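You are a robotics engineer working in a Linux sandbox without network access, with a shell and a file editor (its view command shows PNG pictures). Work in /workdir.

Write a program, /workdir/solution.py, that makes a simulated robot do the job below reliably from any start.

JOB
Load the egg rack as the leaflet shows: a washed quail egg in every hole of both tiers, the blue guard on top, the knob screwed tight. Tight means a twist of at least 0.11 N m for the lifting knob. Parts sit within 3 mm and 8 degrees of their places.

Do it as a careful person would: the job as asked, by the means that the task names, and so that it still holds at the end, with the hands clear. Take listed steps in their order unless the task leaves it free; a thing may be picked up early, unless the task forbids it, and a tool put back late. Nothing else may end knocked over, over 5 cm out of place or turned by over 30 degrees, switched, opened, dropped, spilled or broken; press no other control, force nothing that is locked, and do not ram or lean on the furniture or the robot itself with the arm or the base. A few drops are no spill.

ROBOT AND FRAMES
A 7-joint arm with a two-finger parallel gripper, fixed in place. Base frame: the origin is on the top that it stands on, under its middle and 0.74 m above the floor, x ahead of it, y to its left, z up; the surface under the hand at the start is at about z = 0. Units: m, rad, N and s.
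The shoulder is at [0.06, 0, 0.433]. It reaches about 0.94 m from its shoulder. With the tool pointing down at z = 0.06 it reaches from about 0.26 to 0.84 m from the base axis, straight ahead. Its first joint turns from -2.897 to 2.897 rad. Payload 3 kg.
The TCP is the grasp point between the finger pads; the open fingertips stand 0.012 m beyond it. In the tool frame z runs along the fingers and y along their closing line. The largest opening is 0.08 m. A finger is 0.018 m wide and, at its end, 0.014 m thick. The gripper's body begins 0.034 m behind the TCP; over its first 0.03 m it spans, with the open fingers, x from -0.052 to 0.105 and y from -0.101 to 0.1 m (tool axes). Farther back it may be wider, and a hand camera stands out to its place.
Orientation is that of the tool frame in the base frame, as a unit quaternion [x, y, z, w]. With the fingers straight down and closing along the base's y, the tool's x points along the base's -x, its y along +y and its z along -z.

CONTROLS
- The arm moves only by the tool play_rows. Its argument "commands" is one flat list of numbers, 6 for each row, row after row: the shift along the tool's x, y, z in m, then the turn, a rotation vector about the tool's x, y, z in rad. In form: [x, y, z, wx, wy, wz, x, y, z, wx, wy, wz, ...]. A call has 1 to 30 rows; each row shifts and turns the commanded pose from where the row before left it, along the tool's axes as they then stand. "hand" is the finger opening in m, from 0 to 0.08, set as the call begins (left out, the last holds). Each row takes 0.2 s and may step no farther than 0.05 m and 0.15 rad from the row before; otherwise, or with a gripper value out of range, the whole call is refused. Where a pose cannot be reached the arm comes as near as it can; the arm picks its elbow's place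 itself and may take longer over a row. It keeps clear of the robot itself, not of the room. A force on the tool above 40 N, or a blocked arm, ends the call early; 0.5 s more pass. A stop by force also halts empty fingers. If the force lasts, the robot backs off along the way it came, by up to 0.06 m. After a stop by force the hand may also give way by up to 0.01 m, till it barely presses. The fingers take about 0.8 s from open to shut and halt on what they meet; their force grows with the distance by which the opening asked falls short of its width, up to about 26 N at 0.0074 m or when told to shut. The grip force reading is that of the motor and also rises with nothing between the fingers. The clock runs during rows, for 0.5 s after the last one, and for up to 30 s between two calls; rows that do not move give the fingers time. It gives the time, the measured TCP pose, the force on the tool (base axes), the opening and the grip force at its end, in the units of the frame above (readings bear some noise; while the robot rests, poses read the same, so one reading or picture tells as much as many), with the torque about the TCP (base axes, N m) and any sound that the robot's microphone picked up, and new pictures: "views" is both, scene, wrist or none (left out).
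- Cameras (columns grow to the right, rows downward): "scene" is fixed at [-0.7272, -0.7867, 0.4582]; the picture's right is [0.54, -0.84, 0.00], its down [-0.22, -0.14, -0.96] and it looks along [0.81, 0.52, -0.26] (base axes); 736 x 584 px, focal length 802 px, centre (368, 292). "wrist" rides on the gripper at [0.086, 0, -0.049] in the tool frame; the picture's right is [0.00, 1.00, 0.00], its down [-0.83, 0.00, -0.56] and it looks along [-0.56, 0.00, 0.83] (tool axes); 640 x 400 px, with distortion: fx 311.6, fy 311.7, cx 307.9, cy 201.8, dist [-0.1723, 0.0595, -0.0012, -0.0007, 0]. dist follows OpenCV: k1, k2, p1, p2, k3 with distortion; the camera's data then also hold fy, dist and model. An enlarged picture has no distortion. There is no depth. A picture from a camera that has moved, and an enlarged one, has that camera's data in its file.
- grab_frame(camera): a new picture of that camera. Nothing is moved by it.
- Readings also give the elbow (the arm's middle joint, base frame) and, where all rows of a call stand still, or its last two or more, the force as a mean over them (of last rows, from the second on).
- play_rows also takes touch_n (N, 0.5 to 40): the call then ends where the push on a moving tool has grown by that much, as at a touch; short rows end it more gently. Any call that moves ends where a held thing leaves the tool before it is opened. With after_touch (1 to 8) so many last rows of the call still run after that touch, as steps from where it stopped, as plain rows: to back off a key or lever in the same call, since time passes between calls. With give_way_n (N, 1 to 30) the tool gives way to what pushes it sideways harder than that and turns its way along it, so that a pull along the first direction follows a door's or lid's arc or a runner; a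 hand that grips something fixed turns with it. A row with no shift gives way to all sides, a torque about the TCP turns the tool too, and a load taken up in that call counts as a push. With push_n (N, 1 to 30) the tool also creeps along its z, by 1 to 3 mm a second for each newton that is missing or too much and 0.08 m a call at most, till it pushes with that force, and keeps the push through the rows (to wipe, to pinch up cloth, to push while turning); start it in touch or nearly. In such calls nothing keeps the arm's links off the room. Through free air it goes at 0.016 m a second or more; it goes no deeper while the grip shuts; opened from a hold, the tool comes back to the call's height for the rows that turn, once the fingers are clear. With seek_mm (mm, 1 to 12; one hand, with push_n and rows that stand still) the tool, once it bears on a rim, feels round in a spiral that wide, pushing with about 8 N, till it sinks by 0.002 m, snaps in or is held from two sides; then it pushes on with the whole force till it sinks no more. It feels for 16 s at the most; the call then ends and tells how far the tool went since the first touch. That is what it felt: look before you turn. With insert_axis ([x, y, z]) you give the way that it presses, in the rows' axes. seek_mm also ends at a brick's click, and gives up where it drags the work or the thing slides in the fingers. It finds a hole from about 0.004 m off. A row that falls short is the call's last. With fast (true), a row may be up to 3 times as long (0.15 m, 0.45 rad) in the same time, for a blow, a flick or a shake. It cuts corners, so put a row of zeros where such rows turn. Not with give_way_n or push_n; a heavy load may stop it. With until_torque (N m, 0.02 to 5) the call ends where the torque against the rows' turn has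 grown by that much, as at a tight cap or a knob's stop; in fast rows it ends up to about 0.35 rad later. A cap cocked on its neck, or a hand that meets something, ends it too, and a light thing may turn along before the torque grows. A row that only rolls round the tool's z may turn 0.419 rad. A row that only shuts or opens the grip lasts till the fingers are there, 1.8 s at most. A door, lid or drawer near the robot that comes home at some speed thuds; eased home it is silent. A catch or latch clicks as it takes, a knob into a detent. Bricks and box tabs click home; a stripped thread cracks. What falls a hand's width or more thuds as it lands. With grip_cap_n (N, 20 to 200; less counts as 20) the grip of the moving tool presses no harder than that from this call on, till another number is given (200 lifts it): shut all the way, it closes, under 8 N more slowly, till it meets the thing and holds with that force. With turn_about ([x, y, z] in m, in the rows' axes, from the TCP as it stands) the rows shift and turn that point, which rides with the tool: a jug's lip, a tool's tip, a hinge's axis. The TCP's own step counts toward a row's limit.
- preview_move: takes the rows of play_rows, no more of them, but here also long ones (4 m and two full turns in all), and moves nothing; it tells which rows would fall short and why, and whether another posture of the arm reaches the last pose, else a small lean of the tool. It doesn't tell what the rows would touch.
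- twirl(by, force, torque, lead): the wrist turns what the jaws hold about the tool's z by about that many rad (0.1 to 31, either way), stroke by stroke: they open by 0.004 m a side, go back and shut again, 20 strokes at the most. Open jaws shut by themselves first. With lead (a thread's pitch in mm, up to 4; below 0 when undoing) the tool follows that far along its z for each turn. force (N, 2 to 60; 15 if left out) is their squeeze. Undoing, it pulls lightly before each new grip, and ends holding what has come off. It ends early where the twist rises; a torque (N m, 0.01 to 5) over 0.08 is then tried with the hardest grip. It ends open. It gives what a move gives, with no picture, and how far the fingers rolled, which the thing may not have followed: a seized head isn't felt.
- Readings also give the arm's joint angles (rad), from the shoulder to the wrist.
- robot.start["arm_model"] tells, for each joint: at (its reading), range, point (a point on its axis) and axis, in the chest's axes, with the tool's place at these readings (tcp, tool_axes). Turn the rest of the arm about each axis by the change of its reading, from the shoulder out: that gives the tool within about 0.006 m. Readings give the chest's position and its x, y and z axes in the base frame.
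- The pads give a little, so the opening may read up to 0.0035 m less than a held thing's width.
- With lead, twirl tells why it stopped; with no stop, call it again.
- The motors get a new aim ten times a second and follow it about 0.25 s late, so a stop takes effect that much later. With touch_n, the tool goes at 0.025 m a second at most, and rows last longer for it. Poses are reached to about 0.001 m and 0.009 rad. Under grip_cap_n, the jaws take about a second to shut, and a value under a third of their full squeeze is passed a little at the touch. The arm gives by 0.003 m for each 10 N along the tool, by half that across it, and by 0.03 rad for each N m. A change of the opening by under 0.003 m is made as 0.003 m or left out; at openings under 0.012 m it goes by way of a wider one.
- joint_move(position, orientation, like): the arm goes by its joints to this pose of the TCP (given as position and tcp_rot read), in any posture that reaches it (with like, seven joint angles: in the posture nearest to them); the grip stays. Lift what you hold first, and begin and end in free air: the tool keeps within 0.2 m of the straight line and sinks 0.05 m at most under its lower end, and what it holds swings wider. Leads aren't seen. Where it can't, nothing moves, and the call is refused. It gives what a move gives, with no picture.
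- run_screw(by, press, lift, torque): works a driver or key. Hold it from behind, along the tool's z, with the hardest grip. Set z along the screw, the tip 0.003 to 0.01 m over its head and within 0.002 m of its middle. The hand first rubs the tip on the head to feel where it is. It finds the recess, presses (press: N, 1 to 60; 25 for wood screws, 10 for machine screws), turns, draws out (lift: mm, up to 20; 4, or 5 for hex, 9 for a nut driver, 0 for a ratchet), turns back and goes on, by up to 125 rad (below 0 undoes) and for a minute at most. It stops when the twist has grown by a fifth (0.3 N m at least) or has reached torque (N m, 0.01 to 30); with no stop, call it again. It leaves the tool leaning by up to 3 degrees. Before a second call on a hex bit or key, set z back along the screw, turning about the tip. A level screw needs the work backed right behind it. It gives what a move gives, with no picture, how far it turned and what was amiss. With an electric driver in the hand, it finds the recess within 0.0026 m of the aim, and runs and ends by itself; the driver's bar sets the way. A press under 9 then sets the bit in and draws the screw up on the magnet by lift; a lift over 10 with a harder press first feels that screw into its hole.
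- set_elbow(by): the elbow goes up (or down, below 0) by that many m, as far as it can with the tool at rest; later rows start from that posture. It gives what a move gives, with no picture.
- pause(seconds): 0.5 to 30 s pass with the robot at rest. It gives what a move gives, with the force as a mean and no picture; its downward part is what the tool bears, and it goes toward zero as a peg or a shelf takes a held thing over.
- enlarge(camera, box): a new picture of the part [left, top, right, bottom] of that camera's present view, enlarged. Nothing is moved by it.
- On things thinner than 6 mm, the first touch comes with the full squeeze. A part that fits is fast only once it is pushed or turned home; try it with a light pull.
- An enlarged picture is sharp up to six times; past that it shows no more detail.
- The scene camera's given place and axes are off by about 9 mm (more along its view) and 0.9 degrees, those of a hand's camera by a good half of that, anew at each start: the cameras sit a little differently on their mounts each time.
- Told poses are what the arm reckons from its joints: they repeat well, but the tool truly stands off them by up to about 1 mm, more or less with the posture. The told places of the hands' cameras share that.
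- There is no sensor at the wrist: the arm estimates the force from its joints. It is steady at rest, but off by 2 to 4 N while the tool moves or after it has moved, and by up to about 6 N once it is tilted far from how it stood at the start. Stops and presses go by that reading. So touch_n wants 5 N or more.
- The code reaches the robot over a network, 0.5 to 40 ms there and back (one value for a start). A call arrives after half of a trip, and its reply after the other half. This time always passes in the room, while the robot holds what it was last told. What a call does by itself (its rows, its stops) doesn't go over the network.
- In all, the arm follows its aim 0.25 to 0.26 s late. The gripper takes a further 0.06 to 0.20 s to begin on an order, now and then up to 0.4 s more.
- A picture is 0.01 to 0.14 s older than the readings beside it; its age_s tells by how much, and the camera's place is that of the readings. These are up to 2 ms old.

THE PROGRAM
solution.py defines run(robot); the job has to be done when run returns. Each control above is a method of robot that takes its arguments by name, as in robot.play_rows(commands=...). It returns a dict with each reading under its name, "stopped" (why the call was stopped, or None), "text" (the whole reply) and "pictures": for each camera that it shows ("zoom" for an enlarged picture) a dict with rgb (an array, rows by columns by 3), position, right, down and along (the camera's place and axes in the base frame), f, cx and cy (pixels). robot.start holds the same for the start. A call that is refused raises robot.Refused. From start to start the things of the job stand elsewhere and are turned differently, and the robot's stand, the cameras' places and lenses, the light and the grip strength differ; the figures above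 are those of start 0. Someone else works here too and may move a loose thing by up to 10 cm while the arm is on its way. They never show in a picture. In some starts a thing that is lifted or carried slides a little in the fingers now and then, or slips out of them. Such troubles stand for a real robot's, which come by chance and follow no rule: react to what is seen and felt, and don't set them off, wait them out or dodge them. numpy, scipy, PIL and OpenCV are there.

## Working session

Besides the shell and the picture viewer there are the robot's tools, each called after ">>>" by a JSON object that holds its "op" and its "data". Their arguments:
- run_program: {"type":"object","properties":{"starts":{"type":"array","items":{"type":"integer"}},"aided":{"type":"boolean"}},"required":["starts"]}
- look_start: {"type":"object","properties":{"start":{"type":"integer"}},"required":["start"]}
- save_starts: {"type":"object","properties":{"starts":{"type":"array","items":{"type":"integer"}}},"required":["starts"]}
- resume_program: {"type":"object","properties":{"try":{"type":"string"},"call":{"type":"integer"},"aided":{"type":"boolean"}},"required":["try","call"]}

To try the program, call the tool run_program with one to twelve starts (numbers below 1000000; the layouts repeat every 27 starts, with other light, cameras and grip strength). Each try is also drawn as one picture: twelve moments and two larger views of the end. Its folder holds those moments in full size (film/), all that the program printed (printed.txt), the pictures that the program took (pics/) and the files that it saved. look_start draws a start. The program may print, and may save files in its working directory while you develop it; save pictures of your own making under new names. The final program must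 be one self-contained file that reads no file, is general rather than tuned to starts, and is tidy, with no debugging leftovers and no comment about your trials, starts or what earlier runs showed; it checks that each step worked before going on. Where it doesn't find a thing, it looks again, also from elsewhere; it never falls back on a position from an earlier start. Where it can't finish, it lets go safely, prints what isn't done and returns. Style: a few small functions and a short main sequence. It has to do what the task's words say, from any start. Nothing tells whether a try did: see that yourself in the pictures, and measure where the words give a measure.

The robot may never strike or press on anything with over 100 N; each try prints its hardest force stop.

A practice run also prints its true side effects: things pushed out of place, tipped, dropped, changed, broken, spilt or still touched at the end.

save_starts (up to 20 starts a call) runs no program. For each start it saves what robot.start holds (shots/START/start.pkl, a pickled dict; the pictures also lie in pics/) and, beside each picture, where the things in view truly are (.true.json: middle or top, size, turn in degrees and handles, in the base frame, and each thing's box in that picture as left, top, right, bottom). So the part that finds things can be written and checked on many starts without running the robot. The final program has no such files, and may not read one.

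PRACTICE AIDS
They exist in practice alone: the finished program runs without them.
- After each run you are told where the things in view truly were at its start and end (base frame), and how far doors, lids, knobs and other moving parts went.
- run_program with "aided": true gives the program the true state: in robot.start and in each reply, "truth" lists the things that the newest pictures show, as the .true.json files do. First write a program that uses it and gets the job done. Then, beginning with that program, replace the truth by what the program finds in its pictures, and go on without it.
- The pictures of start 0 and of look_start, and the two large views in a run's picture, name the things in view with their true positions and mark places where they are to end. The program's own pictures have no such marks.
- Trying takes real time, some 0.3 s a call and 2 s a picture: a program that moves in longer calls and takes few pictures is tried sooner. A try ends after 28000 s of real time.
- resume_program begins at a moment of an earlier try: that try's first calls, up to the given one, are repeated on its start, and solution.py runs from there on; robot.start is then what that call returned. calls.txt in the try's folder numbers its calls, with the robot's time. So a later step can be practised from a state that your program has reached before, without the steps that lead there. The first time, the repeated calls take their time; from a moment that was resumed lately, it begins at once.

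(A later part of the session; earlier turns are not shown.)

```bash
cd /workdir && sed -n 560,1080p solution.py
```

```text
        field = cv2.copyMakeBorder(field, half, half, half, half, cv2.BORDER_CONSTANT)
        for score, yaw in zip(scores, yaws):
            ends = outline[levels == level, :, :2] @ [1, 1j] * np.exp(1j * yaw) / cell + half * (1 + 1j)
            normal = -np.exp(2j * np.angle(ends[:, 1] - ends[:, 0]))
            pattern = np.zeros((2 * half + 1, 2 * half + 1, 2), np.float32)
            np.add.at(pattern, (np.rint(ends[:, 0].imag).astype(int), np.rint(ends[:, 0].real).astype(int)),
                      np.c_[normal.real, normal.imag])
            score += cv2.matchTemplate(field, pattern, cv2.TM_CCORR) / len(outline)
    return scores


def blot_scores(shape, view, grid):
    """How much the colour at each point of the grid stands out from that on nearly all sides of it."""
    weights, radius, height = shape.blot
    radius /= np.linalg.norm(grid[0, 1] - grid[0, 0])
    image, valid = view.from_above(grid, shape.rest + height)
    tint = (np.log(image + 12) @ weights).astype(np.float32)
    middle = cv2.GaussianBlur(tint, (0, 0), 0.45 * radius)
    around = np.where(valid, cv2.GaussianBlur(tint, (0, 0), 0.2 * radius), 9)
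    sides = [np.roll(around, np.rint(shift[:2]).astype(int), (0, 1))
             for shift in polar(1.75 * radius, np.arange(12) * 30 * DEG)]
    return ((middle - np.sort(sides, 0)[-2]) * valid)[None]


def search(shape, views, middle, span, cell, count=1, yaws=None, taken=()):
    """The best places for a shape within `span` of `middle`, apart from the discs (xy, radius) taken."""
    size = 2.2 * shape.blot[1] if shape.blot else np.linalg.norm(shape.outline(None)[..., :2], axis=2).max()
    ticks = np.arange(-span - size, span + size, cell)
    grid = np.dstack(np.meshgrid(ticks, ticks)) + middle[:2]
    if yaws is None:
        yaws = np.arange(0, shape.period or 1e-6, 5 * DEG)
    scores = np.max([blot_scores(shape, view, grid) if shape.blot else outline_scores(shape, view, grid, yaws)
                     for view in views], 0)
    best, found = scores.max(0) * (abs(grid - middle[:2]).max(2) <= span), []
    for _ in range(count):
        for xy, radius in taken:
            best[np.linalg.norm(grid - xy, axis=2) < radius] = 0
        at = np.unravel_index(best.argmax(), best.shape)
        if best[at] < shape.least:
            break
        found.append(upright(grid[at], shape.rest, yaws[scores[(slice(None), *at)].argmax()]))
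        taken = [(grid[at], 0.025 if shape.blot else 0.1)]
    return found


def sight_pads(view, error):
    """The points of the pads' outline and their pixels, in a view whose camera is off by about this error."""
    view = copy(view)
    view.free, view.camera = np.ones_like(view.free), view.camera @ error
    guess = scan(PADS, round_about(view.tool, 0.003, view.camera[:3, :2].T), [view], 0.0005)
    pose, match = fit(PADS, guess, [view], ANY_WAY * [1, 1, 1, 0.1, 0.1, 0.03], FINE[1:])
    points = view.strokes(PADS, pose)[0][:None if match > 0.7 else 0]
    return apply(view.tool, points), view.pixels(apply(pose, points))


def sight_disc(disc, views):
    """For each view that shows the disc clearly: the view, points of the disc's outline, and their pixels."""
    for view in views:
        for pose in search(disc.shape, [view], disc.pose[:3, 3], 0.03, 0.001):
            pose, match = fit(disc.shape, pose, [view], ANY_WAY, (0.004, 0.004, 0.003) + FINE)
            points = view.strokes(disc.shape, pose)[0]
            if match > 0.75:
                turn = wrapped(yaw_of(disc.pose) - yaw_of(pose), SIXTH) + yaw_of(pose) - yaw_of(disc.pose)
                yield view, apply(frame(turn=-turn * UP), points), view.pixels(apply(pose, points))


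def calibrate(arm, disc, views, wide_views):
    """The offsets of the camera's mount and of the joints that make a disc's views agree and show the pads aright."""
    sightings, pads = list(sight_disc(disc, views)), []
    if len(sightings) < 4:
        raise Trouble("too few good views to check the camera by")
    joints = np.array([view.joints for view, _, _ in sightings])

    def misses(x):
        """x holds the mount's shift and turn, the joints' offsets, and the disc's shift and turn."""
        pose, error = nudged(disc.pose, np.r_[x[13:15], 0, 0, 0, x[15]]), frame(x[:3], x[3:6])
        seen = [(view, apply(inv(stray) @ pose, points), pixels, 1)
                for (view, points, pixels), stray in zip(sightings, arm.strays(joints, x[6:13]))] + pads
        gaps = [(view.pixels(points, view.camera @ error) - pixels).ravel() * weight / view.scale(points[0])
                for view, points, pixels, weight in seen]
        return np.concatenate([*gaps, 1.7 * x[6:13]]) * 1000

    first = least_squares(misses, np.zeros(16), x_scale=0.001)
    if np.sqrt(np.mean(first.fun[:-7] ** 2)) > 0.6:
        raise Trouble("the views of the " + disc.shape.name + " do not agree")
    for view in wide_views:
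        points, pixels = sight_pads(view, frame(first.x[:3], first.x[3:6]))
        pads += [(view, points, pixels, 4)] if len(points) else []
    x = least_squares(misses, first.x, x_scale=0.001).x
    return frame(x[:3], x[3:6]), x[6:13]


# ---------------------------------------------------------------- the arm

SHOULDER = np.array([0.06, 0.0])
STAND = np.array([(-0.21, -0.135), (0.147, 0.205)])          # corners of the plate that carries the arm
PAD = np.array([0.0, 0.0, 0.003])                            # the middle of the pads, in the tool frame
HAND_BOXES = np.array([((-0.021, -0.103, -0.060), (0.021, 0.103, -0.034)),      # body
                       ((-0.030, -0.103, -0.107), (0.030, 0.103, -0.060)),
                       ((-0.053, -0.018, -0.085), (-0.020, 0.018, -0.046)),     # box on its back
                       ((0.078, -0.014, -0.084), (0.113, 0.014, -0.049)),       # camera
                       ((0.020, -0.006, -0.100), (0.050, 0.006, -0.080)),       # its bracket
                       ((0.050, -0.006, -0.092), (0.080, 0.006, -0.068)),
                       ((-0.045, -0.045, -0.107), (0.045, 0.045, -0.098)),      # flange
                       ((-0.060, -0.103, -0.150), (0.050, 0.103, -0.107)),
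                       ((-0.048, -0.048, -0.260), (0.048, 0.048, -0.150))])
STAND_BULK = np.vstack([balls(polygon(np.array([(-0.2, -0.125, 0.085), (0.137, -0.125, 0.085),
                                                (0.137, 0.195, 0.085), (-0.2, 0.195, 0.085)]), 24)[:, 0], 0.02),
                        column(0.04, 0.12, 0.9, (-0.16, 0.167))])
TRUNK_BULK = np.vstack([column(0.072, 0.13, 0.3, SHOULDER), column(0.095, 0.36, 0.44, SHOULDER)])
POSTURES = [(0, 0), (1, 0), (-1, 0), (0.4, 1.9), (-0.4, -1.9)]      # first guesses for the 3rd and 5th joint
SWIVELLED = [(1.2, -1.3), (-1.2, 1.3), (1.9, 1.5), (-1.9, -1.5)]    # with the elbow far to one side
TRAVEL_HEIGHT, SAFE_HEIGHT = 0.195, 0.33
CHANCE = np.random.default_rng(0)


def attitude(yaw, lean):
    """The tool's turn. Its camera looks toward `yaw`, and the hand's top leans that way by `lean`."""
    return frame(turn=yaw * UP) @ frame(turn=(0, lean + np.pi, 0))


def from_stand(points):
    """The shortest way from the arm's plate to each point, as seen from above."""
    return points[..., :2] - np.clip(points[..., :2], *STAND)


def told_pose(reply):
    return frame(reply["position"], Rotation.from_quat(reply["tcp_rot"]).as_rotvec())


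def box_gaps(tools, boxes, bulk):
    """For each tool pose, the least gap between the hand's boxes and the balls."""
    local = np.einsum("nbi,nij->nbj", bulk[:, :3] - tools[:, None, :3, 3], tools[:, :3, :3]).astype(np.float32)
    gaps = [np.linalg.norm(local - np.clip(local, low, high), axis=2) for low, high in boxes.astype(np.float32)]
    return np.min(np.min(gaps, 0) - bulk[:, 3], 1, initial=1.0)


def ball_gaps(centres, radii, bulk):
    """For each set of balls, (n, m, 3), the least gap to the other balls."""
    gaps = cdist(centres.reshape(-1, 3), bulk[:, :3]) - bulk[:, 3]
    return np.min(gaps.min(1, initial=1.0).reshape(len(centres), -1) - radii, 1)


def joint_rates(tools, pivots, axes):
    """How each joint shifts and turns the tool."""
    return np.dstack([np.cross(axes, tools[:, None, :3, 3] - pivots), 0.3 * axes])


class Arm:
    """The robot's moves, and the model of its joints."""

    def __init__(self, robot):
        self.robot = robot
        model, chest = robot.start["arm_model"], np.array(robot.start["chest position"])
        self.home, self.home_pose = np.array(model["at"]), told_pose(robot.start)
        self.low, self.high = np.array(model["range"]).T
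        self.pivots = model["point"] + chest
        self.axes = model["axis"] / np.linalg.norm(model["axis"], axis=1)[:, None]
        self.offsets = np.zeros(7)          # how far the joints truly stand off their readings
        self.note(robot.start)

    def note(self, reply):
        self.joints, self.opening = np.array(reply["joint angles"]), reply["grip_width"]
        self.pose = self.strays(self.joints[None], self.offsets)[0] @ told_pose(reply)
        return reply

    def strays(self, joints, offsets):
        """For rows of joint angles: how these offsets displace the tool."""
        return self.forward(joints + offsets)[0] @ inv(self.forward(joints)[0])

    def forward(self, joints):
        """For rows of joint angles: the tool's poses, and each joint's pivot and axis."""
        links, pivots, axes = np.tile(np.eye(4), (len(joints), 1, 1)), [], []
        for angles, pivot, axis in zip((joints - self.home).T[..., None, None], self.pivots, self.axes):
            pivots.append(links[:, :3, :3] @ pivot + links[:, :3, 3])
            axes.append(links[:, :3, :3] @ axis)
            cross = np.cross(np.eye(3), axis)
            links[:, :3, :3] = links[:, :3, :3] @ (np.eye(3) + np.sin(angles) * cross
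                                                   + (1 - np.cos(angles)) * (cross @ cross))
            links[:, :3, 3] = pivots[-1] - links[:, :3, :3] @ pivot
        return links @ self.home_pose, np.stack(pivots, 1), np.stack(axes, 1)

    def inverse(self, goals, joints, rounds, ease=1.0):
        """Joint angles for the goals, from the given ones on and away from their stops; and which arrive."""
        for left in range(rounds, 0, -1):
            tools, pivots, axes = self.forward(joints)
            turn = Rotation.from_matrix(goals[:, :3, :3] @ tools[:, :3, :3].transpose(0, 2, 1))
            error = np.c_[goals[:, :3, 3] - tools[:, :3, 3], 0.3 * turn.as_rotvec()][..., None]
            rates = joint_rates(tools, pivots, axes)
            push = (0.6 * (np.exp((self.low - joints) / 0.12) - np.exp((joints - self.high) / 0.12))
                    - joints * [0, 0, 0.08, 0, 0, 0, 0])[..., None] * ease * (left > 4)
            back = rates.transpose(0, 2, 1)
            step = (push + rates @ np.linalg.solve(back @ rates + 1e-4 * np.eye(6), error - back @ push))[..., 0]
            joints = np.clip(joints + step / np.maximum(1, abs(step).max(1) / 0.4)[:, None], self.low, self.high)
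        return joints, np.linalg.norm(error[..., 0], axis=1) < 0.0005

    def links(self, joints):
        """Balls along the wrist and the forearm: their centres for each posture, and their radii."""
        _, pivots, axes = self.forward(joints)
        elbow, wrist, side = pivots[:, 3], pivots[:, 5], axes[:, 5]
        up = -axes[:, 4]
        centres = [pivots[:, 6] - 0.1 * axes[:, 6], wrist, wrist + 0.075 * side, wrist + 0.1 * up + 0.07 * side,
                   wrist + 0.2 * up + 0.03 * side, wrist + 0.32 * up, elbow]
        return np.stack(centres, 1), np.array([0.06, 0.06, 0.055, 0.045, 0.06, 0.07, 0.1])

    def shoulder_gaps(self, joints):
        """How much nearer the wrist and the hand may come to the shoulder's housing."""
        tools, pivots, axes = self.forward(joints)
        housing = pivots[:, 1, None] + axes[:, 1, None] * [[-0.065], [0], [0.065]]
        centres, radii = self.links(joints)
        wrist = np.linalg.norm(centres[:, :3, None] - housing[:, None], axis=3).min(2) - radii[:3] - 0.1
        local = np.einsum("nbi,nij->nbj", housing - tools[:, None, :3, 3], tools[:, :3, :3])[:, :, None]
        hand = np.linalg.norm(local - np.clip(local, HAND_BOXES[:, 0], HAND_BOXES[:, 1]), axis=3) - 0.075
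        return np.minimum(wrist.min(1), hand.min((1, 2)))

    def rows(self, pose, goals, step):
        rows = []
        for goal in goals:
            change = inv(pose) @ goal
            turn = Rotation.from_matrix(change[:3, :3]).as_rotvec()
            count = int(max(np.linalg.norm(change[:3, 3]) / step, np.linalg.norm(turn) / 0.12)) + 1
            rows += [np.r_[Rotation.from_rotvec(-turn * k / count).apply(change[:3, 3]), turn] / count
                     for k in range(count)]
            pose = goal
        return np.array(rows)

    def reaches(self, goals):
        commands = self.rows(self.pose, goals, 0.03)[:30].ravel().tolist()
        return "would fall short" not in self.robot.preview_move(commands=commands)["text"]

    def move(self, *goals, step=0.03, aim=None, **options):
        """Go through the goals on straight lines. Tells why the move was stopped, if it was.

        `aim` is the pose commanded last, for a tool that something has held off it.
        """
        rows = self.rows(self.pose if aim is None else aim, goals, step)
        for first in range(0, len(rows), 30):
            reply = self.note(self.robot.play_rows(commands=rows[first:first + 30].ravel().tolist(), **options))
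            if reply["stopped"]:
                return reply["stopped"]

    def grip(self, opening, **options):
        self.note(self.robot.play_rows(commands=[0.0] * 6, hand=opening, **options))

    def rest(self):
        self.note(self.robot.pause(seconds=0.5))

    def rise(self):
        return self.move(shifted(self.pose, max(0.0, SAFE_HEIGHT - self.pose[2, 3]) * UP), step=0.015)

    def swing(self, joints, halvings=3):
        """Go to a posture on a straight line of the joints. Tells why the move was stopped, if it was."""
        if abs(joints - self.joints)[:6].max() < 1.3 or not halvings:
            goal = self.forward(joints[None])[0][0]
            try:
                return self.note(self.robot.joint_move(
                    position=goal[:3, 3].tolist(), orientation=Rotation.from_matrix(goal[:3, :3]).as_quat().tolist(),
                    like=joints.tolist()))["stopped"]
            except self.robot.Refused:
                if not halvings:
                    return self.move(goal)
        return self.swing((self.joints + joints) / 2, halvings - 1) or self.swing(joints, halvings - 1)


class Planner:
    """Rates ways of the tool by how clear they keep of the things, the room and the joints' stops."""

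    def __init__(self, arm, things, opening, load, whim):
        self.arm, self.load, self.whim = arm, load, whim
        self.boxes = np.vstack([HAND_BOXES, finger_boxes(opening)])
        self.small = np.vstack([np.zeros((0, 4))] + [t.bulk() for t in things if t.shape not in (LEAFLET, WALL)])
< truncated 16 characters >m = np.vstack([STAND_BULK] + [t.bulk() for t in things if t.shape in (LEAFLET, WALL)])

    def hand_risk(self, tools):
        """1 is a touch."""
        corners = np.vstack([np.stack(np.meshgrid(*box.T), -1).reshape(-1, 3) for box in HAND_BOXES])
        lowest = (tools[:, 2, :3] @ corners.T).min(1) + tools[:, 2, 3]
        middle = tools[:, :3, 3].mean(0)
        span = np.linalg.norm(tools[:, :3, 3] - middle, axis=1).max()
        small, room = (bulk[np.linalg.norm(bulk[:, :3] - middle, axis=1) - bulk[:, 3] < span + reach]
                       for bulk, reach in ((self.small, 0.19), (np.vstack([self.room, TRUNK_BULK]), 0.3)))
        return np.max([np.exp(-(box_gaps(tools, self.boxes, small) - 0.0005) / 0.003),
                       np.exp(-(box_gaps(tools, self.boxes, room) - 0.003) / 0.012),
                       np.exp(-(lowest - 0.018) / 0.003)], 0)

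    def arm_risk(self, joints):
        centres, radii = self.arm.links(joints)
        gaps = [ball_gaps(centres, radii, np.vstack([self.room, self.small[::3]])) - 0.005,
                ball_gaps(centres[:, :3], radii[:3], TRUNK_BULK), self.arm.shoulder_gaps(joints),
                np.min(centres[..., 2] - radii, 1) - 0.03]
        stops = np.minimum(joints - self.arm.low, self.arm.high - joints).min(1)
        return np.maximum(np.exp(-np.min(gaps, 0) / 0.015), np.exp(-(stops - 0.03) / 0.08))

    def working_risk(self, joints):
        """As arm_risk, and the arm has to be able to move the tool every way."""
        agility = np.linalg.svd(joint_rates(*self.arm.forward(joints)), compute_uv=False)[:, -1]
        return np.maximum(self.arm_risk(joints), np.exp(-(agility - 0.02) / 0.025))

    def rate(self, ways, guesses=POSTURES):
        """The cost of each way, (n, k, 4, 4), infinite if it can't be gone; and the posture to begin it in."""
        ways = np.array(ways)
        costs, postures = np.full(len(ways), np.inf), np.zeros((len(ways), 7))
        risks = self.hand_risk(ways.reshape(-1, 4, 4)).reshape(len(ways), -1).max(1)
        clear = np.repeat(np.flatnonzero(risks < 1), len(guesses))
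        if not len(clear):
            return costs, postures
        first = ways[clear, 0]
        azimuth = np.arctan2(*(first[:, :2, 3] - SHOULDER).T[::-1])
        elbow, wrist = np.resize(guesses, (len(clear), 2)).T
        roll = wrapped(azimuth - np.arctan2(-first[:, 0, 1], first[:, 1, 1]) - 0.8 * wrist + 0.8) - 0.8
        joints = np.stack(np.broadcast_arrays(azimuth - elbow, 0.4, elbow, 2.3, wrist, 0.7 - 0.3 * abs(wrist), roll), 1)
        begin, arrived = self.arm.inverse(first, np.clip(joints, self.arm.low, self.arm.high), 30)
        joints, risk = begin, self.working_risk(begin)
        for goals in ways[clear].transpose(1, 0, 2, 3)[1:]:
            joints, there = self.arm.inverse(goals, joints, 8, 0.3)
            arrived, risk = arrived & there, np.maximum(risk, self.working_risk(joints))
        total = (2 * risks[clear] + risk + 0.06 * abs(begin[:, [2, 4]]).sum(1)
                 + 0.05 * abs(begin - self.arm.joints).max(1) + self.whim * CHANCE.random(len(ways))[clear])
        for k in np.flatnonzero(arrived & (risk < 1)):
            if total[k] < costs[clear[k]]:
                costs[clear[k]], postures[clear[k]] = total[k], begin[k]
        return costs, postures

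    def clear(self, first, last):
        """Whether the risk on a straight line of the joints is small, or no more than at its start."""
        joints = np.linspace(first, last, 4 + int(abs(last - first).max() * 14))
        tools = self.arm.forward(joints)[0]
        gaps = box_gaps(tools, self.boxes, self.small)
        if self.load is not None:
            centres = np.einsum("nij,bj->nbi", tools[:, :3, :3], self.load[:, :3]) + tools[:, None, :3, 3]
            gaps = np.min([gaps, centres[..., 2].min(1) - 0.03,
                           ball_gaps(centres, self.load[:, 3], np.vstack([self.small, self.room, TRUNK_BULK]))], 0)
        risks = np.array([self.hand_risk(tools), self.arm_risk(joints), np.exp(-(gaps - 0.012) / 0.02)])
        return np.all(risks <= np.maximum(0.7, 1.05 * risks[:, :1]))

    def way_up(self, joints):
        """From this posture to the height for travel, if the way is clear."""
        tool = self.arm.forward(joints[None])[0]
        rise = TRAVEL_HEIGHT - tool[0, 2, 3]
        (above,), (arrived,) = self.arm.inverse(shifted(tool, rise * UP), joints[None], 10, 0.3)
        return [joints, above] if rise > 0.015 and arrived and self.clear(joints, above) else [joints]

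    def route(self, goal):
        """Postures that lead to the goal: ways branch out from both ends toward high postures till two meet."""
        trees = [[self.way_up(end)] for end in (self.arm.joints, goal)]
        for turn in range(400):
            way = trees[turn % 2][-1]
            if turn:
                target = self.arm.joints + CHANCE.random(7) * (goal - self.arm.joints)
                target = target * [1, 0, 0.3, 0, 1, 0, 1] + [0, 0, 0, 2.3, 0, 0.8, 0] + CHANCE.normal(0, 0.25, 7)
                way = min(trees[turn % 2], key=lambda known: np.linalg.norm(known[-1] - target))
                way = way + [way[-1] + (target - way[-1]) * CHANCE.uniform(0.15, 1)]
                if not self.clear(*way[-2:]):
                    continue
                trees[turn % 2].append(way)
            other = min(trees[1 - turn % 2], key=lambda known: np.linalg.norm(known[-1] - way[-1]))
            if all(self.clear(end, (way[-1] + other[-1]) / 2) for end in (way[-1], other[-1])):
                return (other + way[::-1] if turn % 2 else way + other[::-1])[1:]
        return []


# ---------------------------------------------------------------- knowing where things are

WORK_MIDDLE, WORK_SPAN = np.array([0.38, 0.05]), 0.62
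RAYS_PAST_DISC = np.array([(0, -0.45, 1), (0.6, -0.4, 1), (-0.6, -0.4, 1)])     # in the camera's axes


def find(shape, views, middle, span, cell=0.002, count=1, besides=(), yaws=None, taken=()):
    taken = [*taken] + [(thing.pose[:2, 3], 0.07 if thing.shape.period else 0.02) for thing in besides]
    poses = search(shape, views, middle, span, cell, count, yaws, taken)
    if len(poses) < count:
        raise Lost("can't find the " + shape.name)
    return [Thing(shape, pose) for pose in poses]


class Bench:
    """The robot, with what it knows of the things round it."""

    def __init__(self, robot):
        self.robot, self.arm = robot, Arm(robot)
        picture = robot.start["pictures"]["wrist"]
        axes = Rotation.from_matrix(np.column_stack([picture[k] for k in ("right", "down", "along")]))
        self.mount = inv(self.arm.pose) @ frame(picture["position"], axes.as_rotvec())      # the camera on the tool
        self.lens = View(picture, self.arm, self.mount)
        self.wanted = [GUARD, TIER, TIER, SPACER, KNOB] + [EGG] * 12
        self.scenery = []                       # the tray, the egg board, the leaflet and the wall
        self.loose, self.stocked = [], False
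        self.rack, self.mounted = None, []      # the poses of mounted parts are in the rack's frame
        self.held = None                        # and that of a held part in the tool's
        self.taken_from, self.post_yaw = None, 0.0
        self.turned = 0.0                       # how far the knob has been screwed
        self.attempt = 0                        # later attempts at a step leave more of its way to chance

    def planner(self, opening=None, without=None):
        things = [thing for thing in [self.rack, *self.loose, *self.scenery] if thing and thing is not without]
        load = self.held and self.held.bulk()
        return Planner(self.arm, things, opening or self.arm.opening, load, 0.3 * min(self.attempt, 5))

    def aside(self, most):
        """An angle by which later attempts look from elsewhere."""
        return CHANCE.uniform(-most, most) * (self.attempt > 0)

    def travel(self, posture):
        route = self.planner().route(posture)
        if not route:
            self.check(self.arm.rise())
            route = self.planner().route(posture)
        if not route:
            raise Trouble("there is no clear way for the arm")
        for joints in route:
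            self.check(self.arm.swing(joints))

    def check(self, stopped):
        if stopped:
            raise Trouble("the arm was stopped: " + stopped)

    def picture(self, thing=None, margin=0.0, masked=True):
        """A view from where the hand is: the whole one, or enlarged round a thing."""
        self.arm.rest()
        if thing is None:
            picture = self.robot.grab_frame(camera="wrist")["pictures"]["wrist"]
        else:
            camera = self.arm.pose @ self.mount
            points = apply(thing.pose, thing.shape.outline(apply(inv(thing.pose), camera[:3, 3]))[:, 0])
            pixels = self.lens.pixels(points[:, None] + polar(margin, YAWS[::4]), camera).reshape(-1, 2)
            size = np.array(self.lens.free.shape[::-1])
            low, high = np.clip(pixels.min(0) - 6, 0, size - size // 6), np.clip(pixels.max(0) + 6, 0, size)
            box = np.r_[low, np.maximum(high, low + size // 6)].astype(int).tolist()
            picture = self.robot.enlarge(camera="wrist", box=box)["pictures"]["zoom"]
        view = View(picture, self.arm, self.mount)
        if self.held and masked:
            bulk = self.held.bulk()
            view.hide(apply(self.arm.pose, bulk[:, None, :3] + (bulk[:, 3, None, None] + 0.002)
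                            * np.vstack([np.eye(3), -np.eye(3)])).reshape(-1, 3))
        return view

    def face(self, point, distances, turns, ray=(0, 0, 1)):
        """Go where the camera has the point on a ray, with the tool turned in one of these ways."""
        rays = RAYS_PAST_DISC if self.held and self.held.shape.period else np.array([ray])
        spots = [apply(self.mount, distance * ray / np.linalg.norm(ray)) for distance in distances for ray in rays]
        tools = np.array([shifted(turn, point - apply(turn, spot)) for spot in spots for turn in turns])
        costs, postures = self.planner().rate(tools[:, None])
        costs += 0.1 * np.repeat(np.arange(len(spots)), len(turns))
        costs[tools[:, 2, 3] < (TRAVEL_HEIGHT if self.held else 0)] = np.inf
        if np.isfinite(costs.min()):
            self.travel(postures[costs.argmin()])
        return np.isfinite(costs.min())

    def views_round(self, thing, height, stations, margin=0.012):
        """Enlarged views of a thing, each from about one station: bearing, lean (degrees) and distance."""
        point = apply(thing.pose, height * UP)
        outward = np.arctan2(*(point[:2] - SHOULDER)[::-1]) + self.aside(25) * DEG
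        for bearing, lean, distance in stations:
            turns = [attitude(outward + (bearing + off) * DEG, (lean + more) * DEG)
                     for off in (-25, 0, 25) for more in (-8, 8)]
            if self.face(point, (distance, distance + 0.05, distance + 0.1), turns):
                yield self.picture(thing, margin)

    def fan(self):
        """Views of the whole top, from high above."""
        self.check(self.arm.move(shifted(self.arm.pose, (0.42 - self.arm.pose[2, 3]) * UP)))
        for azimuth in (np.array([80, 40, 0, -40, -80]) + self.aside(20)) * DEG * np.copysign(1, self.arm.pose[1, 3]):
            goal = shifted(attitude(azimuth, 15 * DEG), polar(0.33, azimuth, 0.5) + np.r_[SHOULDER, 0])
            self.travel(self.arm.inverse(goal[None], np.array([[azimuth, 0, 0, 2.2, 0, 1.2, 0]]), 20)[0][0])
            yield self.picture()

    def overview(self, point):
        """A whole view from above a point."""
        outward = np.arctan2(*(point[:2] - SHOULDER)[::-1]) + self.aside(40) * DEG
        turns = [attitude(outward + off * DEG, lean * DEG) for off in (-25, 0, 25) for lean in (8, 20)]
        self.face(np.r_[point[:2], 0.02], (0.44, 0.52), turns, (0, -0.18, 1))
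        return self.picture()

    def look_down(self, point):
        """Hold the camera right over a point."""
        outward = np.arctan2(*(point[:2] - SHOULDER)[::-1]) + self.aside(40) * DEG
        self.face(point, (0.24, 0.29), [attitude(outward + off * DEG, 34 * DEG) for off in (-30, 0, 30)])

    def get_bearings(self):
        """Find the rack, the tray and the leaflet, and calibrate the camera and the arm by views of one tier."""
        views = list(self.fan())
        guard, = find(GUARD, views, WORK_MIDDLE, WORK_SPAN, 0.003)
        tiers = find(TIER, views, guard.pose[:2, 3], 0.3, count=2, besides=[guard])
        self.rack, = find(rack_shape([]), views, guard.pose[:2, 3], 0.4, besides=[guard, *tiers], yaws=[0])
        between = (tiers[0].pose[:3, 3] + tiers[1].pose[:3, 3]) / 2
        tray, = find(TRAY, views, between, 0.16, 0.004, yaws=np.arange(0, np.pi, 2 * DEG))
        if apply(inv(tray.pose), between)[0] > 0:
            tray.pose = tray.pose @ frame(turn=np.pi * UP)
        middle, span = self.rack.pose[:3, 3], 0.25 + 0.04 * self.attempt
        yaws = yaw_of(tray.pose) + np.arange(-24, 25, 2) * DEG
        leaflet, = find(LEAFLET, views, middle + 0.25 * tray.pose[:3, 0], span - 0.03, 0.005, yaws=yaws)
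        board, = find(BOARD, views, middle + 0.8 * (middle - tray.pose[:3, 3]), span, 0.004, yaws=yaws)
        wall = Thing(WALL, upright(leaflet.pose[:2, 3], 0.0, yaw_of(board.pose)))
        self.scenery, self.loose = [tray, board, leaflet, wall], [guard, *tiers]
        self.refit_scenery(views)
        tiers.sort(key=lambda thing: abs(np.linalg.norm(thing.pose[:2, 3] - SHOULDER) - 0.45))
        tier = tiers[self.attempt % 2]
        close = list(self.views_round(tier, 0.003, ((-90, 40, 0.17), (-40, 0, 0.25), (0, 40, 0.28),
                                                    (40, 0, 0.18), (90, 40, 0.19), (170, 5, 0.19))))
        error, offsets = calibrate(self.arm, tier, close, views)
        self.mount, self.arm.offsets = self.mount @ error, self.arm.offsets + offsets
        for view in views:
            view.tool = self.arm.strays(view.joints[None], offsets)[0] @ view.tool
            view.camera = view.tool @ self.mount
        self.refit_scenery(views)
        self.spot_rack(views)

    def spot_rack(self, views):
        rack, discs = self.rack, [thing for thing in self.loose if thing.shape.period]
        rack.pose = find(rack.shape, views, rack.pose[:3, 3], 0.14, besides=discs, yaws=[yaw_of(rack.pose)])[0].pose

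    def refit_scenery(self, views):
        for thing in self.scenery[:3]:
            thing.pose = fit(thing.shape, thing.pose, views, windows=(0.02, 0.012, 0.008, 0.005))[0]

    def take_stock(self):
        """Find all the parts that are still to go on. What is missing from the tray is sought all round it."""
        tray, board, _, wall = (thing.pose for thing in self.scenery)
        views = [self.overview(pose[:3, 3]) for pose in (tray, self.rack.pose, board)]
        barred, found = [(apply(wall, (20, 0, 0))[:2], 20), (STAND.mean(0), 0.22)], []
        for shape, count in Counter(self.wanted).items():
```

```bash
cd /workdir && sed -n 1080,1400p solution.py
```

```text
        for shape, count in Counter(self.wanted).items():
            besides = [thing for thing in [self.rack, *found] if not (shape.tilts and thing.shape.period)]
            if shape is EGG:
                found += find(shape, views, board[:3, 3], 0.2, count=count, besides=besides)
                continue
            try:
                found += find(shape, views, tray[:3, 3], 0.2, count=count, besides=besides, taken=barred)
            except Lost:
                views += self.fan()
                found += find(shape, views, tray[:3, 3], 0.45, count=count, besides=besides, taken=barred)
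        for thing in (thing for thing in found if thing.shape is not EGG):
            thing.pose[2, 3] = self.ground(thing, found)
            thing.pose = fit(thing.shape, thing.pose, views, windows=(0.007, 0.005, 0.004, 0.003))[0]
        self.loose, self.stocked = found, True

    def ground(self, part, others):
        """The height of what a part lies on: the top, the tray, or a disc."""
        on_tray = np.all(abs(apply(inv(self.scenery[0].pose), part.pose[:3, 3])[:2]) < TRAY_SIZE / 2)
        on_disc = any(disc.shape.period and 0 < apart(disc.pose, part.pose) < disc.shape.radius for disc in others)
        return TRAY_TOP * on_tray + DISC_TOP * on_disc

    def measure_rack(self):
        """Find the rack, and measure its place and the turn of its hexagon from several sides."""
        rack = self.rack
        self.spot_rack([self.overview(rack.pose[:3, 3])])
        stations = [(bearing, 0, 0.17) for bearing in (-70, 0, 70, 125, -125, 180)]
        views = list(islice(self.views_round(rack, 0.1, stations), 3))
        if len(views) < 2:
            raise Trouble("can't get a view of the rack")
        pose = fit(rack.shape, find(rack.shape, views, rack.pose[:3, 3], 0.02, 0.001,
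                                    yaws=[yaw_of(rack.pose)])[0].pose, views)[0]
        pose = scan(rack.shape, [pose @ frame(turn=yaw * UP) for yaw in np.arange(-30, 30) * DEG], views, 0.0001)
        rack.pose, match = fit(rack.shape, pose, views, windows=(0.0007, 0.0005, 0.0003, 0.0003))
        if match < FAIR_MATCH:
            raise Trouble("can't make out the rack's post")
        self.post_yaw = yaw_of(rack.pose)

    def check_rack(self):
        """Measure the rack from where the hand is. If it has moved far, it is sought anew."""
        if self.sight(self.rack) > 0.004:
            self.measure_rack()
            raise Trouble("the rack is not where it was")

    def sight(self, thing):
        """Measure a thing that stands in front of the camera. Gives how far it is from where it was thought."""
        view, shape, was = self.picture(thing, 0.025), thing.shape, thing.middle()
        spot, guesses = np.r_[was[:2], shape.underside(thing.pose)], [thing.pose]
        for pose in search(shape, [view], was, 0.014, 0.001, 1, [yaw_of(thing.pose)] if thing is self.rack else None):
            spot[:2], turn = pose[:2, 3], wrapped(yaw_of(pose) - yaw_of(thing.pose), shape.period or 1e-9)
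            guesses.append(nudged(thing.pose, np.r_[spot[:2] - was[:2], 0, turn * UP]))
        ways = LEVEL[:2] if thing is self.rack and not self.mounted else LEVEL
        pose, match = best_of(fit(shape, scan(shape, round_about(guess, 0.006), [view], 0.0005), [view], ways)
                              for guess in guesses)
        if shape.tilts:
            pose, match = best_of([(pose, match + 0.05), any_way_up(shape, spot, view)])
        elif shape in (TIER, GUARD) and match < 0.75:
            pose, match = best_of([(pose, match + 0.05), propped_up(shape, pose, view)])
        elif thing is self.rack and self.mounted and match < 0.75:
            turned = scan(shape, [pose @ frame(turn=yaw * DEG * UP) for yaw in range(-30, 30, 2)], [view], 0.0007)
            pose, match = best_of([(pose, match + 0.02), fit(shape, turned, [view])])
        if match < (0.6 if shape.tilts else FAIR_MATCH):
            return np.inf
        if thing.skin:
            followed, score = follow_speckles(thing.skin, view, pose)
            if score > SAME_SPECKLES and matches(EGG, [followed], view)[0] > match - 0.04:
                pose = followed
        elif shape is EGG:
            thing.skin = skin_of(view, pose)
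        thing.pose = pose
        return np.linalg.norm(thing.middle() - was)

    def measure_held(self):
        """See how the part lies in the fingers: it may have slid along the pads, or swung round them."""
        shape, guess = self.held.shape, self.arm.pose @ self.held.pose
        view = self.picture(Thing(shape, guess), 0.014, masked=False)
        along, across = view.tool[:3, [0, 2]].T, view.tool[:3, 1]
        ways = np.vstack([np.c_[0.003 * along, 0 * along], np.r_[0, 0, 0, 0.02 * across]])
        ways = ANY_WAY if shape.period else ways[:2] if shape is EGG else ways
        near = scan(shape, round_about(guess, 0.004, along), [view], 0.0003)
        far = scan(shape, [shifted(view.tool @ frame(PAD, (0, swing * DEG, 0)) @ frame(-PAD) @ self.held.pose,
                                   slide * UP + drift * np.cross(across, UP))
                           for swing in ([0] if shape is EGG else range(-18, 19, 3))
                           for slide in np.arange(-0.016, 0.004, 0.0015)
                           for drift in np.arange(-0.008, 0.009, 0.002)], [view], 0.0005)
        near, far = fit(shape, near, [view], ways, FINE[2:]), fit(shape, far, [view], ways)
        pose, match = near if near[1] > far[1] - 0.02 else far
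        if match < FAIR_MATCH:
            raise Trouble("can't make out the " + shape.name + " in the hand")
        self.held.pose = inv(view.tool) @ pose

    def seek_on_post(self, shape, low):
        """The pose of a part that is on the post, at this height or above it; None if there is none."""
        heights = np.arange(low - 0.001, STUD_TOP + 0.002, 0.0015)
        poses = [self.rack.pose @ frame(z * UP, yaw * UP) for z in heights
                 for yaw in np.arange(0, shape.period or 1e-6, 4 * DEG)]
        stations = [(bearing, 0, 0.2) for bearing in (-60, 60, 0, 125, -125, 180)]
        views = list(islice(self.views_round(self.rack, heights.mean(), stations, 0.03), 2))
        if len(views) == 2:
            pose, match = fit(shape, scan(shape, poses, views, 0.0007), views, ANY_WAY, (0.003, 0.003) + FINE)
            return pose if match > 0.6 and pose[2, 3] > low - 0.003 else None

    def in_slot(self, slot):
        return next((part for part in self.mounted if np.linalg.norm(part.pose[:3, 3] - slot) < 0.01), None)

    def mount_part(self, part):
        self.wanted.remove(part.shape)
        if part.shape.period:
            self.rack.pose = upright(self.rack.pose[:2, 3], 0.0, self.post_yaw)
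        self.mounted.append(Thing(part.shape, inv(self.rack.pose) @ part.pose, part.skin))
        self.rack.shape = rack_shape(self.mounted)

    def unmount(self, part):
        self.wanted.append(part.shape)
        self.mounted.remove(part)
        self.rack.shape = rack_shape(self.mounted)

    def inspect(self, part):
        """The pose in which the camera finds a mounted part, from here or from elsewhere; None if it doesn't."""
        thing, views, poses = Thing(part.shape, self.rack.pose @ part.pose), [], []
        others = self.views_round(thing, 0.0, [(0, 22, 0.2), (-90, 15, 0.2), (90, 15, 0.2)])
        for view in chain([self.picture(thing, 0.01)], others):
            pose, match = fit(thing.shape, scan(thing.shape, round_about(thing.pose, 0.003), [view], 0.0005), [view])
            if match > FAIR_MATCH and apart(pose, thing.pose) < 0.005:
                if not part.skin:
                    return pose
                pose, score = follow_speckles(part.skin, view, pose)
                if score > SAME_SPECKLES and angle_between(pose, thing.pose) < 12 * DEG:
                    return pose
                views.append(view)
                poses.append(pose)
        if len(views) < 2:
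            return None
        return max(poses + far_rolls(part.skin, views, thing.pose), key=lambda pose: likeness(part.skin, views, pose))


# ---------------------------------------------------------------- handling

KNOB_TWIST = 0.25           # N m; well over what counts as tight, as the reading is rough
THREAD_LENGTH = 0.0053      # the knob meets its thread this far above its seat,
THREAD_TURN = 38.1          # and is tight after about this much of a turn
STROKE = 2.0
EGG_TILTS = (2.8, 3.5, 4.5, 5.5)        # degrees allowed, round by round, with a margin for later shaking
ATTEMPTS = 10


def grasp_on(shape, turn, lean, offset=0.0):
    """The tool's pose for gripping a part, in the part's frame."""
    tool = attitude(turn, lean)
    pads = polar(offset, turn, shape.tips + 0.009 * (np.cos(lean) + abs(np.sin(lean))))
    return shifted(tool, pads - apply(tool, PAD))


def raised_for(part, grasp):
    """How far the hand has to stay above its grasp of a leaning part, lest a fingertip touch what that rests on."""
    tips = np.array(list(product(*finger_boxes(part.shape.opening)[0].T)))
    lowest = apply(part.pose @ grasp, np.vstack([tips, tips * [1, -1, 1]]))[:, 2].min()
    floor = part.middle()[2] - 0.0072 if part.shape is EGG else part.shape.underside(part.pose) + 0.0025
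    return max(0.0, floor - lowest)


def endwise(grip):
    """Whether the fingers are on the two ends of a part that lies on its side."""
    return abs(grip[1, 2]) > 0.7


def misfit(shape, grip, opening):
    """How far the fingers' opening is from what it would read with the part between them."""
    return abs(opening - shape.height - 0.001) - 0.002 if endwise(grip) else abs(opening - shape.width + 0.001)


def overturn(shape, grip):
    """By how much the hand falls short of holding a toppled part upright, when it leans as far as it may."""
    lean = np.pi if endwise(grip) else np.arctan2(grip[0, 2], -grip[2, 2])
    return np.clip(lean, -20 * DEG, 45 * DEG) - lean if shape.tilts else 0.0


def awkward(part):
    """Whether the part in the hand has to be taken anew before it can go on."""
    if part.shape is KNOB:
        return part.pose[2, 2] > -np.cos(7 * DEG) or abs(part.pose[0, 3]) > 0.003
    return abs(overturn(part.shape, part.pose)) > 10 * DEG


def backed(tool, distance):
    return tool @ frame((0, 0, -distance))


def picking_way(part, grasp):
    """In along the fingers, up, and out from under the arm's plate."""
    tool = shifted(part.pose @ grasp, raised_for(part, grasp) * UP)
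    away = np.r_[from_stand(part.pose[:3, 3]), 0]
    gap = np.linalg.norm(away) + 1e-9
    out = away / gap * max(0, part.shape.radius + 0.03 - gap)
    return [backed(tool, 0.08), backed(tool, 0.02), tool,
            shifted(tool, 0.04 * UP), shifted(tool, 0.04 * UP + out), shifted(tool, 0.08 * UP + out)]


def rate_picking(bench, part, grasps):
    costs, postures = bench.planner(part.shape.opening, part).rate([picking_way(part, grasp) for grasp in grasps])
    raised = np.array([raised_for(part, grasp) for grasp in grasps])
    return np.where(raised < 0.008, costs + 150 * raised, np.inf), postures


def placing_way(shape, place, grip):
    """Down from over the post, and back along the fingers."""
    seat = place @ inv(grip)
    above = shifted(seat, ((0.135 if shape is EGG else STUD_TOP + 0.025) - place[2, 3]) * UP)
    if shape is not EGG and tilt_of(seat) < 20 * DEG:       # the palm stops short of the stud
        seat[2, 3] = max(seat[2, 3], STUD_TOP - 0.029)
    return [above, (above + seat) / 2, seat, backed(seat, 0.015), backed(seat, 0.045)] + [above] * (shape is EGG)


def places_for(bench, shape, slot):
    """The poses in which a part may go into a slot of the rack."""
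    turns = bench.post_yaw + np.arange(6) * SIXTH if shape.period else YAWS
    return [frame(apply(bench.rack.pose, slot), turn * UP) for turn in turns]


def rate_placing(bench, shape, slot, grip, without=None):
    ways = [placing_way(shape, place, grip) for place in places_for(bench, shape, slot)]
    return bench.planner(shape.width + 0.006, without).rate(ways)


def choose_grasp(bench, parts, slot, leans):
    """The part, and the way to take it, that is clearest where it lies and, if that can be had, at the rack."""
    best, shape = (np.inf,), parts[0].shape
    turns = np.arange(12) * 30 * DEG if shape.period else YAWS[::2 if shape is EGG else 1]
    for lean, offset in product(np.array(leans) * DEG, [0] if shape is EGG else [0, 0.004, -0.004]):
        dislike = (2 * abs(lean - leans[0] * DEG) + 150 * abs(offset)) * (10 if shape is KNOB else 1)
        if dislike > best[0]:
            continue
        grasps = [grasp_on(shape, turn, lean, offset) for turn in turns]
        placing = [min(20, *rate_placing(bench, shape, slot, inv(grasp), parts[0])[0]) + dislike + extra
                   for grasp, extra in zip(grasps[:2 if shape.period else 1], (0, 0.3))]
        for part in (part for part in parts if min(placing) < best[0]):
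            costs, postures = rate_picking(bench, part, grasps)
            costs += np.resize(placing, len(turns))
            k = costs.argmin()
            if costs[k] < best[0]:
                best = (costs[k], part, grasps[k], postures[k])
    if len(best) == 1:
        raise Lost("there is no clear way to take the " + shape.name)
    return best[1:]


def choose_rescue(bench, part):
    """The way to take a toppled part from which the hand can turn it most nearly upright; failing that, its ends."""
    heading, grasps = np.arctan2(-part.pose[0, 1], part.pose[1, 1]), []
    for turn, lean in product(YAWS[::9 if tilt_of(part.pose) > 1 else 2], range(-20, 40, 5)):
        grasp = inv(part.pose) @ attitude(heading + turn, lean * DEG)
        waist = part.shape.height / 2 if endwise(inv(grasp)) else part.shape.height - 0.008
        grasps.append(shifted(grasp, waist * UP - apply(grasp, PAD)))
    costs, postures = rate_picking(bench, part, grasps)
    k = np.argmin(costs + [10 * abs(overturn(part.shape, inv(grasp))) for grasp in grasps])
    if not np.isfinite(costs[k]):
        raise Lost("there is no clear way to take the toppled " + part.shape.name)
    return part, grasps[k], postures[k]


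def pick(bench, parts, slot, leans):
    arm, shape = bench.arm, parts[0].shape
    toppled = shape.tilts and parts[0].pose[2, 2] < 0.5
    part, grasp, posture = choose_rescue(bench, parts[0]) if toppled else choose_grasp(bench, parts, slot, leans)
    bench.travel(posture)
    axis = part.pose[:3, 2]
    if bench.sight(part) > 0.02:
        raise Lost("the " + shape.name + " is not where it was")
    if axis @ part.pose[:3, 2] < np.cos(7 * DEG):
        raise Trouble("the " + shape.name + " lies another way than was thought")
    way = picking_way(part, grasp)
    if not arm.reaches(way):
        raise Trouble("the " + shape.name + " is out of reach")
    bench.check(arm.move(backed(way[2], 0.055), backed(way[2], 0.03), step=0.015, hand=shape.opening))
    if arm.move(way[2], step=0.005, touch_n=10) or np.linalg.norm((arm.pose - way[2])[:3, 3]) > 0.004:
        arm.move(way[1], way[0], step=0.015)
        raise Lost("the fingers don't get round the " + shape.name)
    grip = inv(arm.pose) @ part.pose
    grip[1, 3] -= apply(grip, shape.height / 2 * UP)[1]
    arm.grip(0.0, grip_cap_n=20 if shape is EGG else 200)
    if misfit(shape, grip, arm.opening) > 0.003:
        arm.grip(max(shape.opening, arm.opening + 0.006))
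        arm.move(way[1], way[0], step=0.015)
        raise Lost("the fingers missed the " + shape.name)
    if part in bench.loose:
        bench.loose.remove(part)
        bench.taken_from = np.r_[part.middle()[:2], shape.underside(part.pose)]
    bench.held = Thing(shape, grip, part.skin)
    bench.check(arm.move(*way[3:], step=0.015))


def tier_nudge(bench):
    """The small turn by which an egg, as it goes in, is to bring its tier back to the middle of its play."""
    astray = wrapped(bench.post_yaw - yaw_of(bench.rack.pose), SIXTH)
    return np.copysign(np.clip(abs(astray) - 1.5 * DEG, 0, 1.2 * DEG), astray)


def bring(bench, slot):
    """Carry the held part over its slot, and measure it and the rack there. Gives its place."""
    arm, shape = bench.arm, bench.held.shape
    costs, postures = rate_placing(bench, shape, slot, bench.held.pose)
    k = costs.argmin()
    if not np.isfinite(costs[k]):
        set_down(bench)
        raise Trouble("there is no clear way to put the " + shape.name + " on")
    if shape is TIER:
        above = arm.forward(postures[k][None])[0][0]
        bench.face(apply(bench.rack.pose, 0.12 * UP), (0.17, 0.2, 0.24), [shifted(above, -above[:3, 3])])
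    else:
        bench.travel(postures[k])
    try:
        bench.check_rack()
    except Trouble:
        if not bench.mounted and room_for_rack(bench).any():
            set_down(bench)
            make_room(bench)
        raise
    if shape is TIER:
        bench.travel(postures[k])
    elif shape is EGG:
        bench.rack.pose = bench.rack.pose @ frame(turn=tier_nudge(bench) * UP)
    bench.measure_held()
```

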